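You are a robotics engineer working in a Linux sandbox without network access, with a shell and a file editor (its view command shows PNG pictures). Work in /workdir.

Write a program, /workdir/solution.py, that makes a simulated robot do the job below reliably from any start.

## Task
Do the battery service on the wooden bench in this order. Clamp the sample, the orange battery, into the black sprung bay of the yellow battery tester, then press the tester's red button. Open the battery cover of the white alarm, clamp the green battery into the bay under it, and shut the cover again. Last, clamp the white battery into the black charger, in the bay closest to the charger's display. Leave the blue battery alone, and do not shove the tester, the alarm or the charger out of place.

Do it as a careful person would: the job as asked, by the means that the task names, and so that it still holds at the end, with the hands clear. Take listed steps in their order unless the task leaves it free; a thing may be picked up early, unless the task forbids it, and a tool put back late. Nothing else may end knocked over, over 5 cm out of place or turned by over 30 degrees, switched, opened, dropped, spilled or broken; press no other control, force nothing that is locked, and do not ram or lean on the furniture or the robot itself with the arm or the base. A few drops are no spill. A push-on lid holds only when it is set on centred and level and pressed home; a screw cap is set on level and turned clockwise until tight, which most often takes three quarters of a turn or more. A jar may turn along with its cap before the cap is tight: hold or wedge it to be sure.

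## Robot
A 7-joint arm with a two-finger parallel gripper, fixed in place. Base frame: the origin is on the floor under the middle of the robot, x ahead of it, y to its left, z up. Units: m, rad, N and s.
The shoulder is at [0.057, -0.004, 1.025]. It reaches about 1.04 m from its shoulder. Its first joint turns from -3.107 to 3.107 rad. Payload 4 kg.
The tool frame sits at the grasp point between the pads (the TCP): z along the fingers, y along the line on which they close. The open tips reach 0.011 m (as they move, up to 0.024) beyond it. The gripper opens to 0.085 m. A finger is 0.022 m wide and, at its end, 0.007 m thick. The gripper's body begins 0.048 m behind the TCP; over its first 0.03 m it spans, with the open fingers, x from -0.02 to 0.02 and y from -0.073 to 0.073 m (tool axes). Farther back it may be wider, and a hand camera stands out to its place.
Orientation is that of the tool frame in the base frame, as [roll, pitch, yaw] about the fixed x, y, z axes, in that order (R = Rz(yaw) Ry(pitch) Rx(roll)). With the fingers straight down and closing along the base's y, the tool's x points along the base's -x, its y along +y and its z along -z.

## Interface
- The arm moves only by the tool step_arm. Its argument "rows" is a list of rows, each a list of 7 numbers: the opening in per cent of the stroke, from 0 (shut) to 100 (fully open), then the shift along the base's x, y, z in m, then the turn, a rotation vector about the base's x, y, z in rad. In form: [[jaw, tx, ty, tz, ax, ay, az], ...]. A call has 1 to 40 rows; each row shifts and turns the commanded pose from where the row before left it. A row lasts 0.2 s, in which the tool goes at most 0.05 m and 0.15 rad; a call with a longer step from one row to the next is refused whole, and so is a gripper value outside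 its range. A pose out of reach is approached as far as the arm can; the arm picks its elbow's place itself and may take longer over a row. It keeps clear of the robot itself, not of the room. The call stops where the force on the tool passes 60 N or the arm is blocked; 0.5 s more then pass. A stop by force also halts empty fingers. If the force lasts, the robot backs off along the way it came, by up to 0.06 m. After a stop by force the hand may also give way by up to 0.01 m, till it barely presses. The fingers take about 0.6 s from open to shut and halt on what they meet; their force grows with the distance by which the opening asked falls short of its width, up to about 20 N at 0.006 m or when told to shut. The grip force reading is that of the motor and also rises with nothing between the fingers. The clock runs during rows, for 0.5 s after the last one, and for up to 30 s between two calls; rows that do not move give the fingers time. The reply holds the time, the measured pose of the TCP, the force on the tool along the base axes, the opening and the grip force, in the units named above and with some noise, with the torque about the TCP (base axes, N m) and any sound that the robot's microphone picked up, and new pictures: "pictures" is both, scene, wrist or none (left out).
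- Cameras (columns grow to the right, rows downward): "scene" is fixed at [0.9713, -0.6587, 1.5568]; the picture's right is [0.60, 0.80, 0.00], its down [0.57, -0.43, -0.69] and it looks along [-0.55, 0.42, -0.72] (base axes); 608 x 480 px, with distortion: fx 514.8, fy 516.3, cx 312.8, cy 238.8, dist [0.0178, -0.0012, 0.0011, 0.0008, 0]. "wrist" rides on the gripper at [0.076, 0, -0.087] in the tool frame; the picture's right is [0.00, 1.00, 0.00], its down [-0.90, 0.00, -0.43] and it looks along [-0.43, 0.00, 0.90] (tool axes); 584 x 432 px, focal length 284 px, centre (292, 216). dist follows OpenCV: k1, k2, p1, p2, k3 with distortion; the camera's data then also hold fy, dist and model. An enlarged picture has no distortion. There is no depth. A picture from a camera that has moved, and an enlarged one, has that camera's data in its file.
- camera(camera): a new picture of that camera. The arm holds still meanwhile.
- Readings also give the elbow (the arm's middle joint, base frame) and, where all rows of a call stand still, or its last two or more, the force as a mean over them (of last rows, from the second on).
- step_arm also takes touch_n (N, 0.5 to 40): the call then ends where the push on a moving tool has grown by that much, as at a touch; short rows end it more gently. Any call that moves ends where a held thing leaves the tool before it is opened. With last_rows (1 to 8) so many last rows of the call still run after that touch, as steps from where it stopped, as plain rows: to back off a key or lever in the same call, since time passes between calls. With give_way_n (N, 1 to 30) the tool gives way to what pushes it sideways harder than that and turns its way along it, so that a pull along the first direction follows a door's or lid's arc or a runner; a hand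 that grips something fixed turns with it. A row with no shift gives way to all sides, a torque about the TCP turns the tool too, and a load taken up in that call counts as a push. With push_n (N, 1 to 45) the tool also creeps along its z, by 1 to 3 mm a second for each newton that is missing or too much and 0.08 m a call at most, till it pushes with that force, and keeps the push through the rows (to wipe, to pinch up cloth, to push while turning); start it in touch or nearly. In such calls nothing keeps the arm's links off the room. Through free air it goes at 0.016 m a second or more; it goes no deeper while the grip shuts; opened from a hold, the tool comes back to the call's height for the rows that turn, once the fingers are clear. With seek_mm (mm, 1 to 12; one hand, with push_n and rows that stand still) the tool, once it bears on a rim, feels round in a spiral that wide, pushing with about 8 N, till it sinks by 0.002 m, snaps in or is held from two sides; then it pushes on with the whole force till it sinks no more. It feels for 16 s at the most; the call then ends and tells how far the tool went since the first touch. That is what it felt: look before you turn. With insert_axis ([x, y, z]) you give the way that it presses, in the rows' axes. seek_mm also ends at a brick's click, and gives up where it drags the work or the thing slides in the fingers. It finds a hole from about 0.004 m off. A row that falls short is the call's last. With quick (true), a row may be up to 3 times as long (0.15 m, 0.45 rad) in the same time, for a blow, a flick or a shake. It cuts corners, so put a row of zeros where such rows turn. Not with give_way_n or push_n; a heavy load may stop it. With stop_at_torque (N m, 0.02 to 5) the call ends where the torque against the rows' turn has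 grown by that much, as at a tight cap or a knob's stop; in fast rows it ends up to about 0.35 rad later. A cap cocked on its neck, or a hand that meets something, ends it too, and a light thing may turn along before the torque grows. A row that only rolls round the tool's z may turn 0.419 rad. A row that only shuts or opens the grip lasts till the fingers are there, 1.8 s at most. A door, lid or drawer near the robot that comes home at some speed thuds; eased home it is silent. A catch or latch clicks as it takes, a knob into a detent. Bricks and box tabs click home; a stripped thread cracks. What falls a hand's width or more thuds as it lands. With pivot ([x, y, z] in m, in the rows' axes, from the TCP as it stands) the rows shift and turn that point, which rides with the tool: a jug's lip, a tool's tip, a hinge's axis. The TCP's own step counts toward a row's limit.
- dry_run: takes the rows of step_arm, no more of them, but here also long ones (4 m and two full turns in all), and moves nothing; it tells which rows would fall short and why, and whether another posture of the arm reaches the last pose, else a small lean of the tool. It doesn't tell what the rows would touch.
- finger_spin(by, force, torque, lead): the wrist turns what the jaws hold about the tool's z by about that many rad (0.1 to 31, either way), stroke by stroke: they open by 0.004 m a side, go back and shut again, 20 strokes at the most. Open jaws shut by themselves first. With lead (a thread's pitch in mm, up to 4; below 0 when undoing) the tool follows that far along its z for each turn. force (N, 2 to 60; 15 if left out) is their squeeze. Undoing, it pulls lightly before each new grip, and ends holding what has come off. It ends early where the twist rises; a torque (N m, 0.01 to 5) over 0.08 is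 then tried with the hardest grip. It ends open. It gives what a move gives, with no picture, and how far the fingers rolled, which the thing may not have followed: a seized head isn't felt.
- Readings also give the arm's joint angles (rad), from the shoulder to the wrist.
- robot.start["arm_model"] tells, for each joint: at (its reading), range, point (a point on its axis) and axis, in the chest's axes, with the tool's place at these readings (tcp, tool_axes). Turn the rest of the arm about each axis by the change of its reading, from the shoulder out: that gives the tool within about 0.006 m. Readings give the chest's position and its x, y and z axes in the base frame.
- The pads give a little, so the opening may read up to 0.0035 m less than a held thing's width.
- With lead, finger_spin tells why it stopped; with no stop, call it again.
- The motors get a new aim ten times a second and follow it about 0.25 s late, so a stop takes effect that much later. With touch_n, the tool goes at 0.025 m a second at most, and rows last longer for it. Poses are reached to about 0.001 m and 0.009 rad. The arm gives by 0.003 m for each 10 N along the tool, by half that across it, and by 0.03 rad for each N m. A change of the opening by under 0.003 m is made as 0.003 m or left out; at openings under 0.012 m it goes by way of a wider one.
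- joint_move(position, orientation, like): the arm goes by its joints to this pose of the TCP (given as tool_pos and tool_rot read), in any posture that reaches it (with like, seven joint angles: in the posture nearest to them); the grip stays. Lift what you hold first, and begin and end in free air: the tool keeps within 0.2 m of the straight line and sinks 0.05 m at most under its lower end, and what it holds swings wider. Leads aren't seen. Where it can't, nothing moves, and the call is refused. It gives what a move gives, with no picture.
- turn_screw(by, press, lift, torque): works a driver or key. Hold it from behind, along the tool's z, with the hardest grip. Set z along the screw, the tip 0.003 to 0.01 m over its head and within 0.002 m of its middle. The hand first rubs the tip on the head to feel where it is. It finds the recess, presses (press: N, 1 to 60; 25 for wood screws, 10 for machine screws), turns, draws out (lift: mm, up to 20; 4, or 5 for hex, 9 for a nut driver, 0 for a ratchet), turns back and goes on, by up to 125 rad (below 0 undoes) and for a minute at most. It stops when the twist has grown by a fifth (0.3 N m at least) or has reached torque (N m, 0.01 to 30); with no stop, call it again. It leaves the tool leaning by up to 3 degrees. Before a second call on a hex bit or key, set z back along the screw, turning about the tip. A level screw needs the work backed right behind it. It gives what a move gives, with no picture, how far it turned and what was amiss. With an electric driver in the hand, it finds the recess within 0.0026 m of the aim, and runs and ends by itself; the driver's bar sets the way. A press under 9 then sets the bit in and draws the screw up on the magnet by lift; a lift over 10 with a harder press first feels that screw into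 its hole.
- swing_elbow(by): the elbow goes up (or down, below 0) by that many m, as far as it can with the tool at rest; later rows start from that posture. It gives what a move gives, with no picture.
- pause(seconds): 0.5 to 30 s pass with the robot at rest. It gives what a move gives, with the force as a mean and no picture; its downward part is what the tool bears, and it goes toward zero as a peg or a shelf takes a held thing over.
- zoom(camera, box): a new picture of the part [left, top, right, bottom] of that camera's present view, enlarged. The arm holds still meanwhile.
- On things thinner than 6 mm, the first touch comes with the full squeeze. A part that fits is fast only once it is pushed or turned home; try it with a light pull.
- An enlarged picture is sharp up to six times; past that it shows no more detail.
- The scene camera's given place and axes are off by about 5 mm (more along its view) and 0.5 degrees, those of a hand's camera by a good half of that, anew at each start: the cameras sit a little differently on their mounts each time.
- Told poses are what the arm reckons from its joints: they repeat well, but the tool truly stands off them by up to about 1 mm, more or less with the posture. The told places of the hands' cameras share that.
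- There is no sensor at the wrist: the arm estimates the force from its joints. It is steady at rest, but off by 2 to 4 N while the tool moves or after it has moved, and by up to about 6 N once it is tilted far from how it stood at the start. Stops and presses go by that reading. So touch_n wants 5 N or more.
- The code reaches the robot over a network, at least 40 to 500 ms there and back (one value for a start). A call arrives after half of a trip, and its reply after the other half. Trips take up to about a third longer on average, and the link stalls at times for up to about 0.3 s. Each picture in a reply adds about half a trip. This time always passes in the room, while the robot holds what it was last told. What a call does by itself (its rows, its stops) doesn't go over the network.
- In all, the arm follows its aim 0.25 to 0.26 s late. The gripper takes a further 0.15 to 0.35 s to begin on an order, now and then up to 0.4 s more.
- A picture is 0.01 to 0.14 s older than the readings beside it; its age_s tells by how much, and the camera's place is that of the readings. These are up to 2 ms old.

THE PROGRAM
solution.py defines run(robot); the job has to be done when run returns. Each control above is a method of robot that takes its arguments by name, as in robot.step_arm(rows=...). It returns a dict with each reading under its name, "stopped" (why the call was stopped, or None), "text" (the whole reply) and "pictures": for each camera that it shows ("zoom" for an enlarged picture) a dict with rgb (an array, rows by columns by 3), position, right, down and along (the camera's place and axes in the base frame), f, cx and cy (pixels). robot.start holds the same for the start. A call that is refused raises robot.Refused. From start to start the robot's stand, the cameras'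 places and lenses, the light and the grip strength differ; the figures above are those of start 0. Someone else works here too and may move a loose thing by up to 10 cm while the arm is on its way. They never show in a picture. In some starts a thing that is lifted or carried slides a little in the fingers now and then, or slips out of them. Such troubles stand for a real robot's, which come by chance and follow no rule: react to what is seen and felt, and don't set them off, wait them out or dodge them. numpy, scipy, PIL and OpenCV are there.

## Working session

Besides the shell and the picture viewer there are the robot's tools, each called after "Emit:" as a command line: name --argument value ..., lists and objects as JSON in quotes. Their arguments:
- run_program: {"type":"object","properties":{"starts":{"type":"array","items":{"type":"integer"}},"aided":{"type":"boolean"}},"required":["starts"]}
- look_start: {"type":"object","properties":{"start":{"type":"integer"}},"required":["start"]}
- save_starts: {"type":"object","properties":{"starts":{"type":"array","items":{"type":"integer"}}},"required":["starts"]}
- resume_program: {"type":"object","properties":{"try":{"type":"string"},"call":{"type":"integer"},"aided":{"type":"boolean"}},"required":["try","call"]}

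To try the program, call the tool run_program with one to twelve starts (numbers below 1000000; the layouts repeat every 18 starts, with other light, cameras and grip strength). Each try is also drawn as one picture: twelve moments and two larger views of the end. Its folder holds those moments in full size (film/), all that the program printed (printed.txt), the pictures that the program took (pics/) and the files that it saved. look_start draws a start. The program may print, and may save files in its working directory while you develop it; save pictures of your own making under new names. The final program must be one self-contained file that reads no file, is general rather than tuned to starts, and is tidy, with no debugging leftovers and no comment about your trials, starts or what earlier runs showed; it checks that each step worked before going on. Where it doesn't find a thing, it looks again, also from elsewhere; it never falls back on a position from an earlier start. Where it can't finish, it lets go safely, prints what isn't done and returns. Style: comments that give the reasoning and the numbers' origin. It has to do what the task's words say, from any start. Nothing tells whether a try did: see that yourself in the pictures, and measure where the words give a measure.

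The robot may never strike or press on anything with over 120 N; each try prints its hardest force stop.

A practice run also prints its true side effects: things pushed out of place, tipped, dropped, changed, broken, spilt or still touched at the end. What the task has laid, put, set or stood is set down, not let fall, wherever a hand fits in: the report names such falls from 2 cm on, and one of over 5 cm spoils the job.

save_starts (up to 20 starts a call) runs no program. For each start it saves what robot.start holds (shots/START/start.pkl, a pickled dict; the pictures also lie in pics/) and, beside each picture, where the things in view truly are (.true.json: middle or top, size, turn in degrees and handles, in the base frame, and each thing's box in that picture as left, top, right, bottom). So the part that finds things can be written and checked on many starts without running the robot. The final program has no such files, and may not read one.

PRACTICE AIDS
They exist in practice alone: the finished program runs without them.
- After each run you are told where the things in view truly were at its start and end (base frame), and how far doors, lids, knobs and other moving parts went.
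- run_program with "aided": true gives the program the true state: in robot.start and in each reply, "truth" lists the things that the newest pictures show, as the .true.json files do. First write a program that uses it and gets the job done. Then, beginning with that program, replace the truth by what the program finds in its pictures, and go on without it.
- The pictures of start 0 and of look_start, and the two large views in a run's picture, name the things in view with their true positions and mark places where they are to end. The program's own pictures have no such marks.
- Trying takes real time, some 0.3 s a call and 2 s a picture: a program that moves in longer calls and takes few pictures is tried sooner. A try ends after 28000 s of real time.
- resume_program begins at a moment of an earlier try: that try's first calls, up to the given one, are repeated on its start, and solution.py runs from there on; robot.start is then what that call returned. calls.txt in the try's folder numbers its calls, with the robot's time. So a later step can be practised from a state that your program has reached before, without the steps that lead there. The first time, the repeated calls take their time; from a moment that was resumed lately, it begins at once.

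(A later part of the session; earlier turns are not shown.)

View /tmp/a.png

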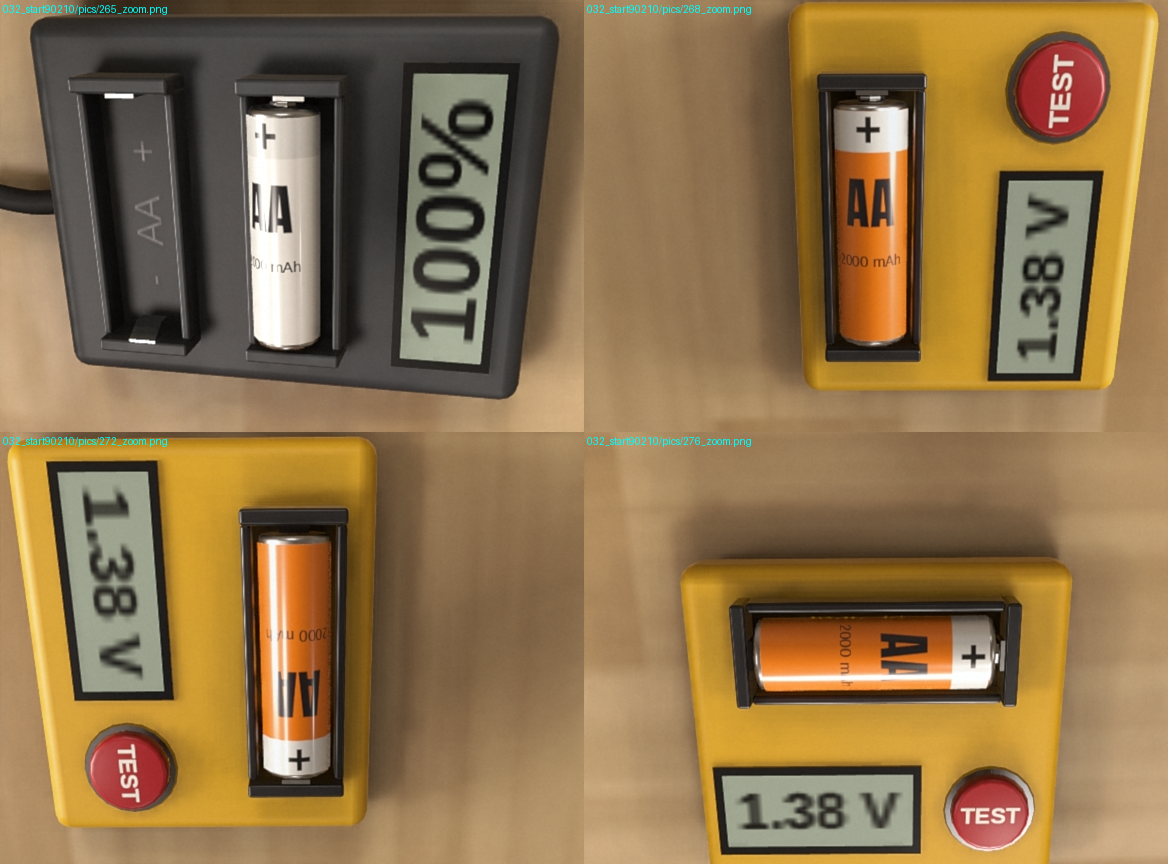

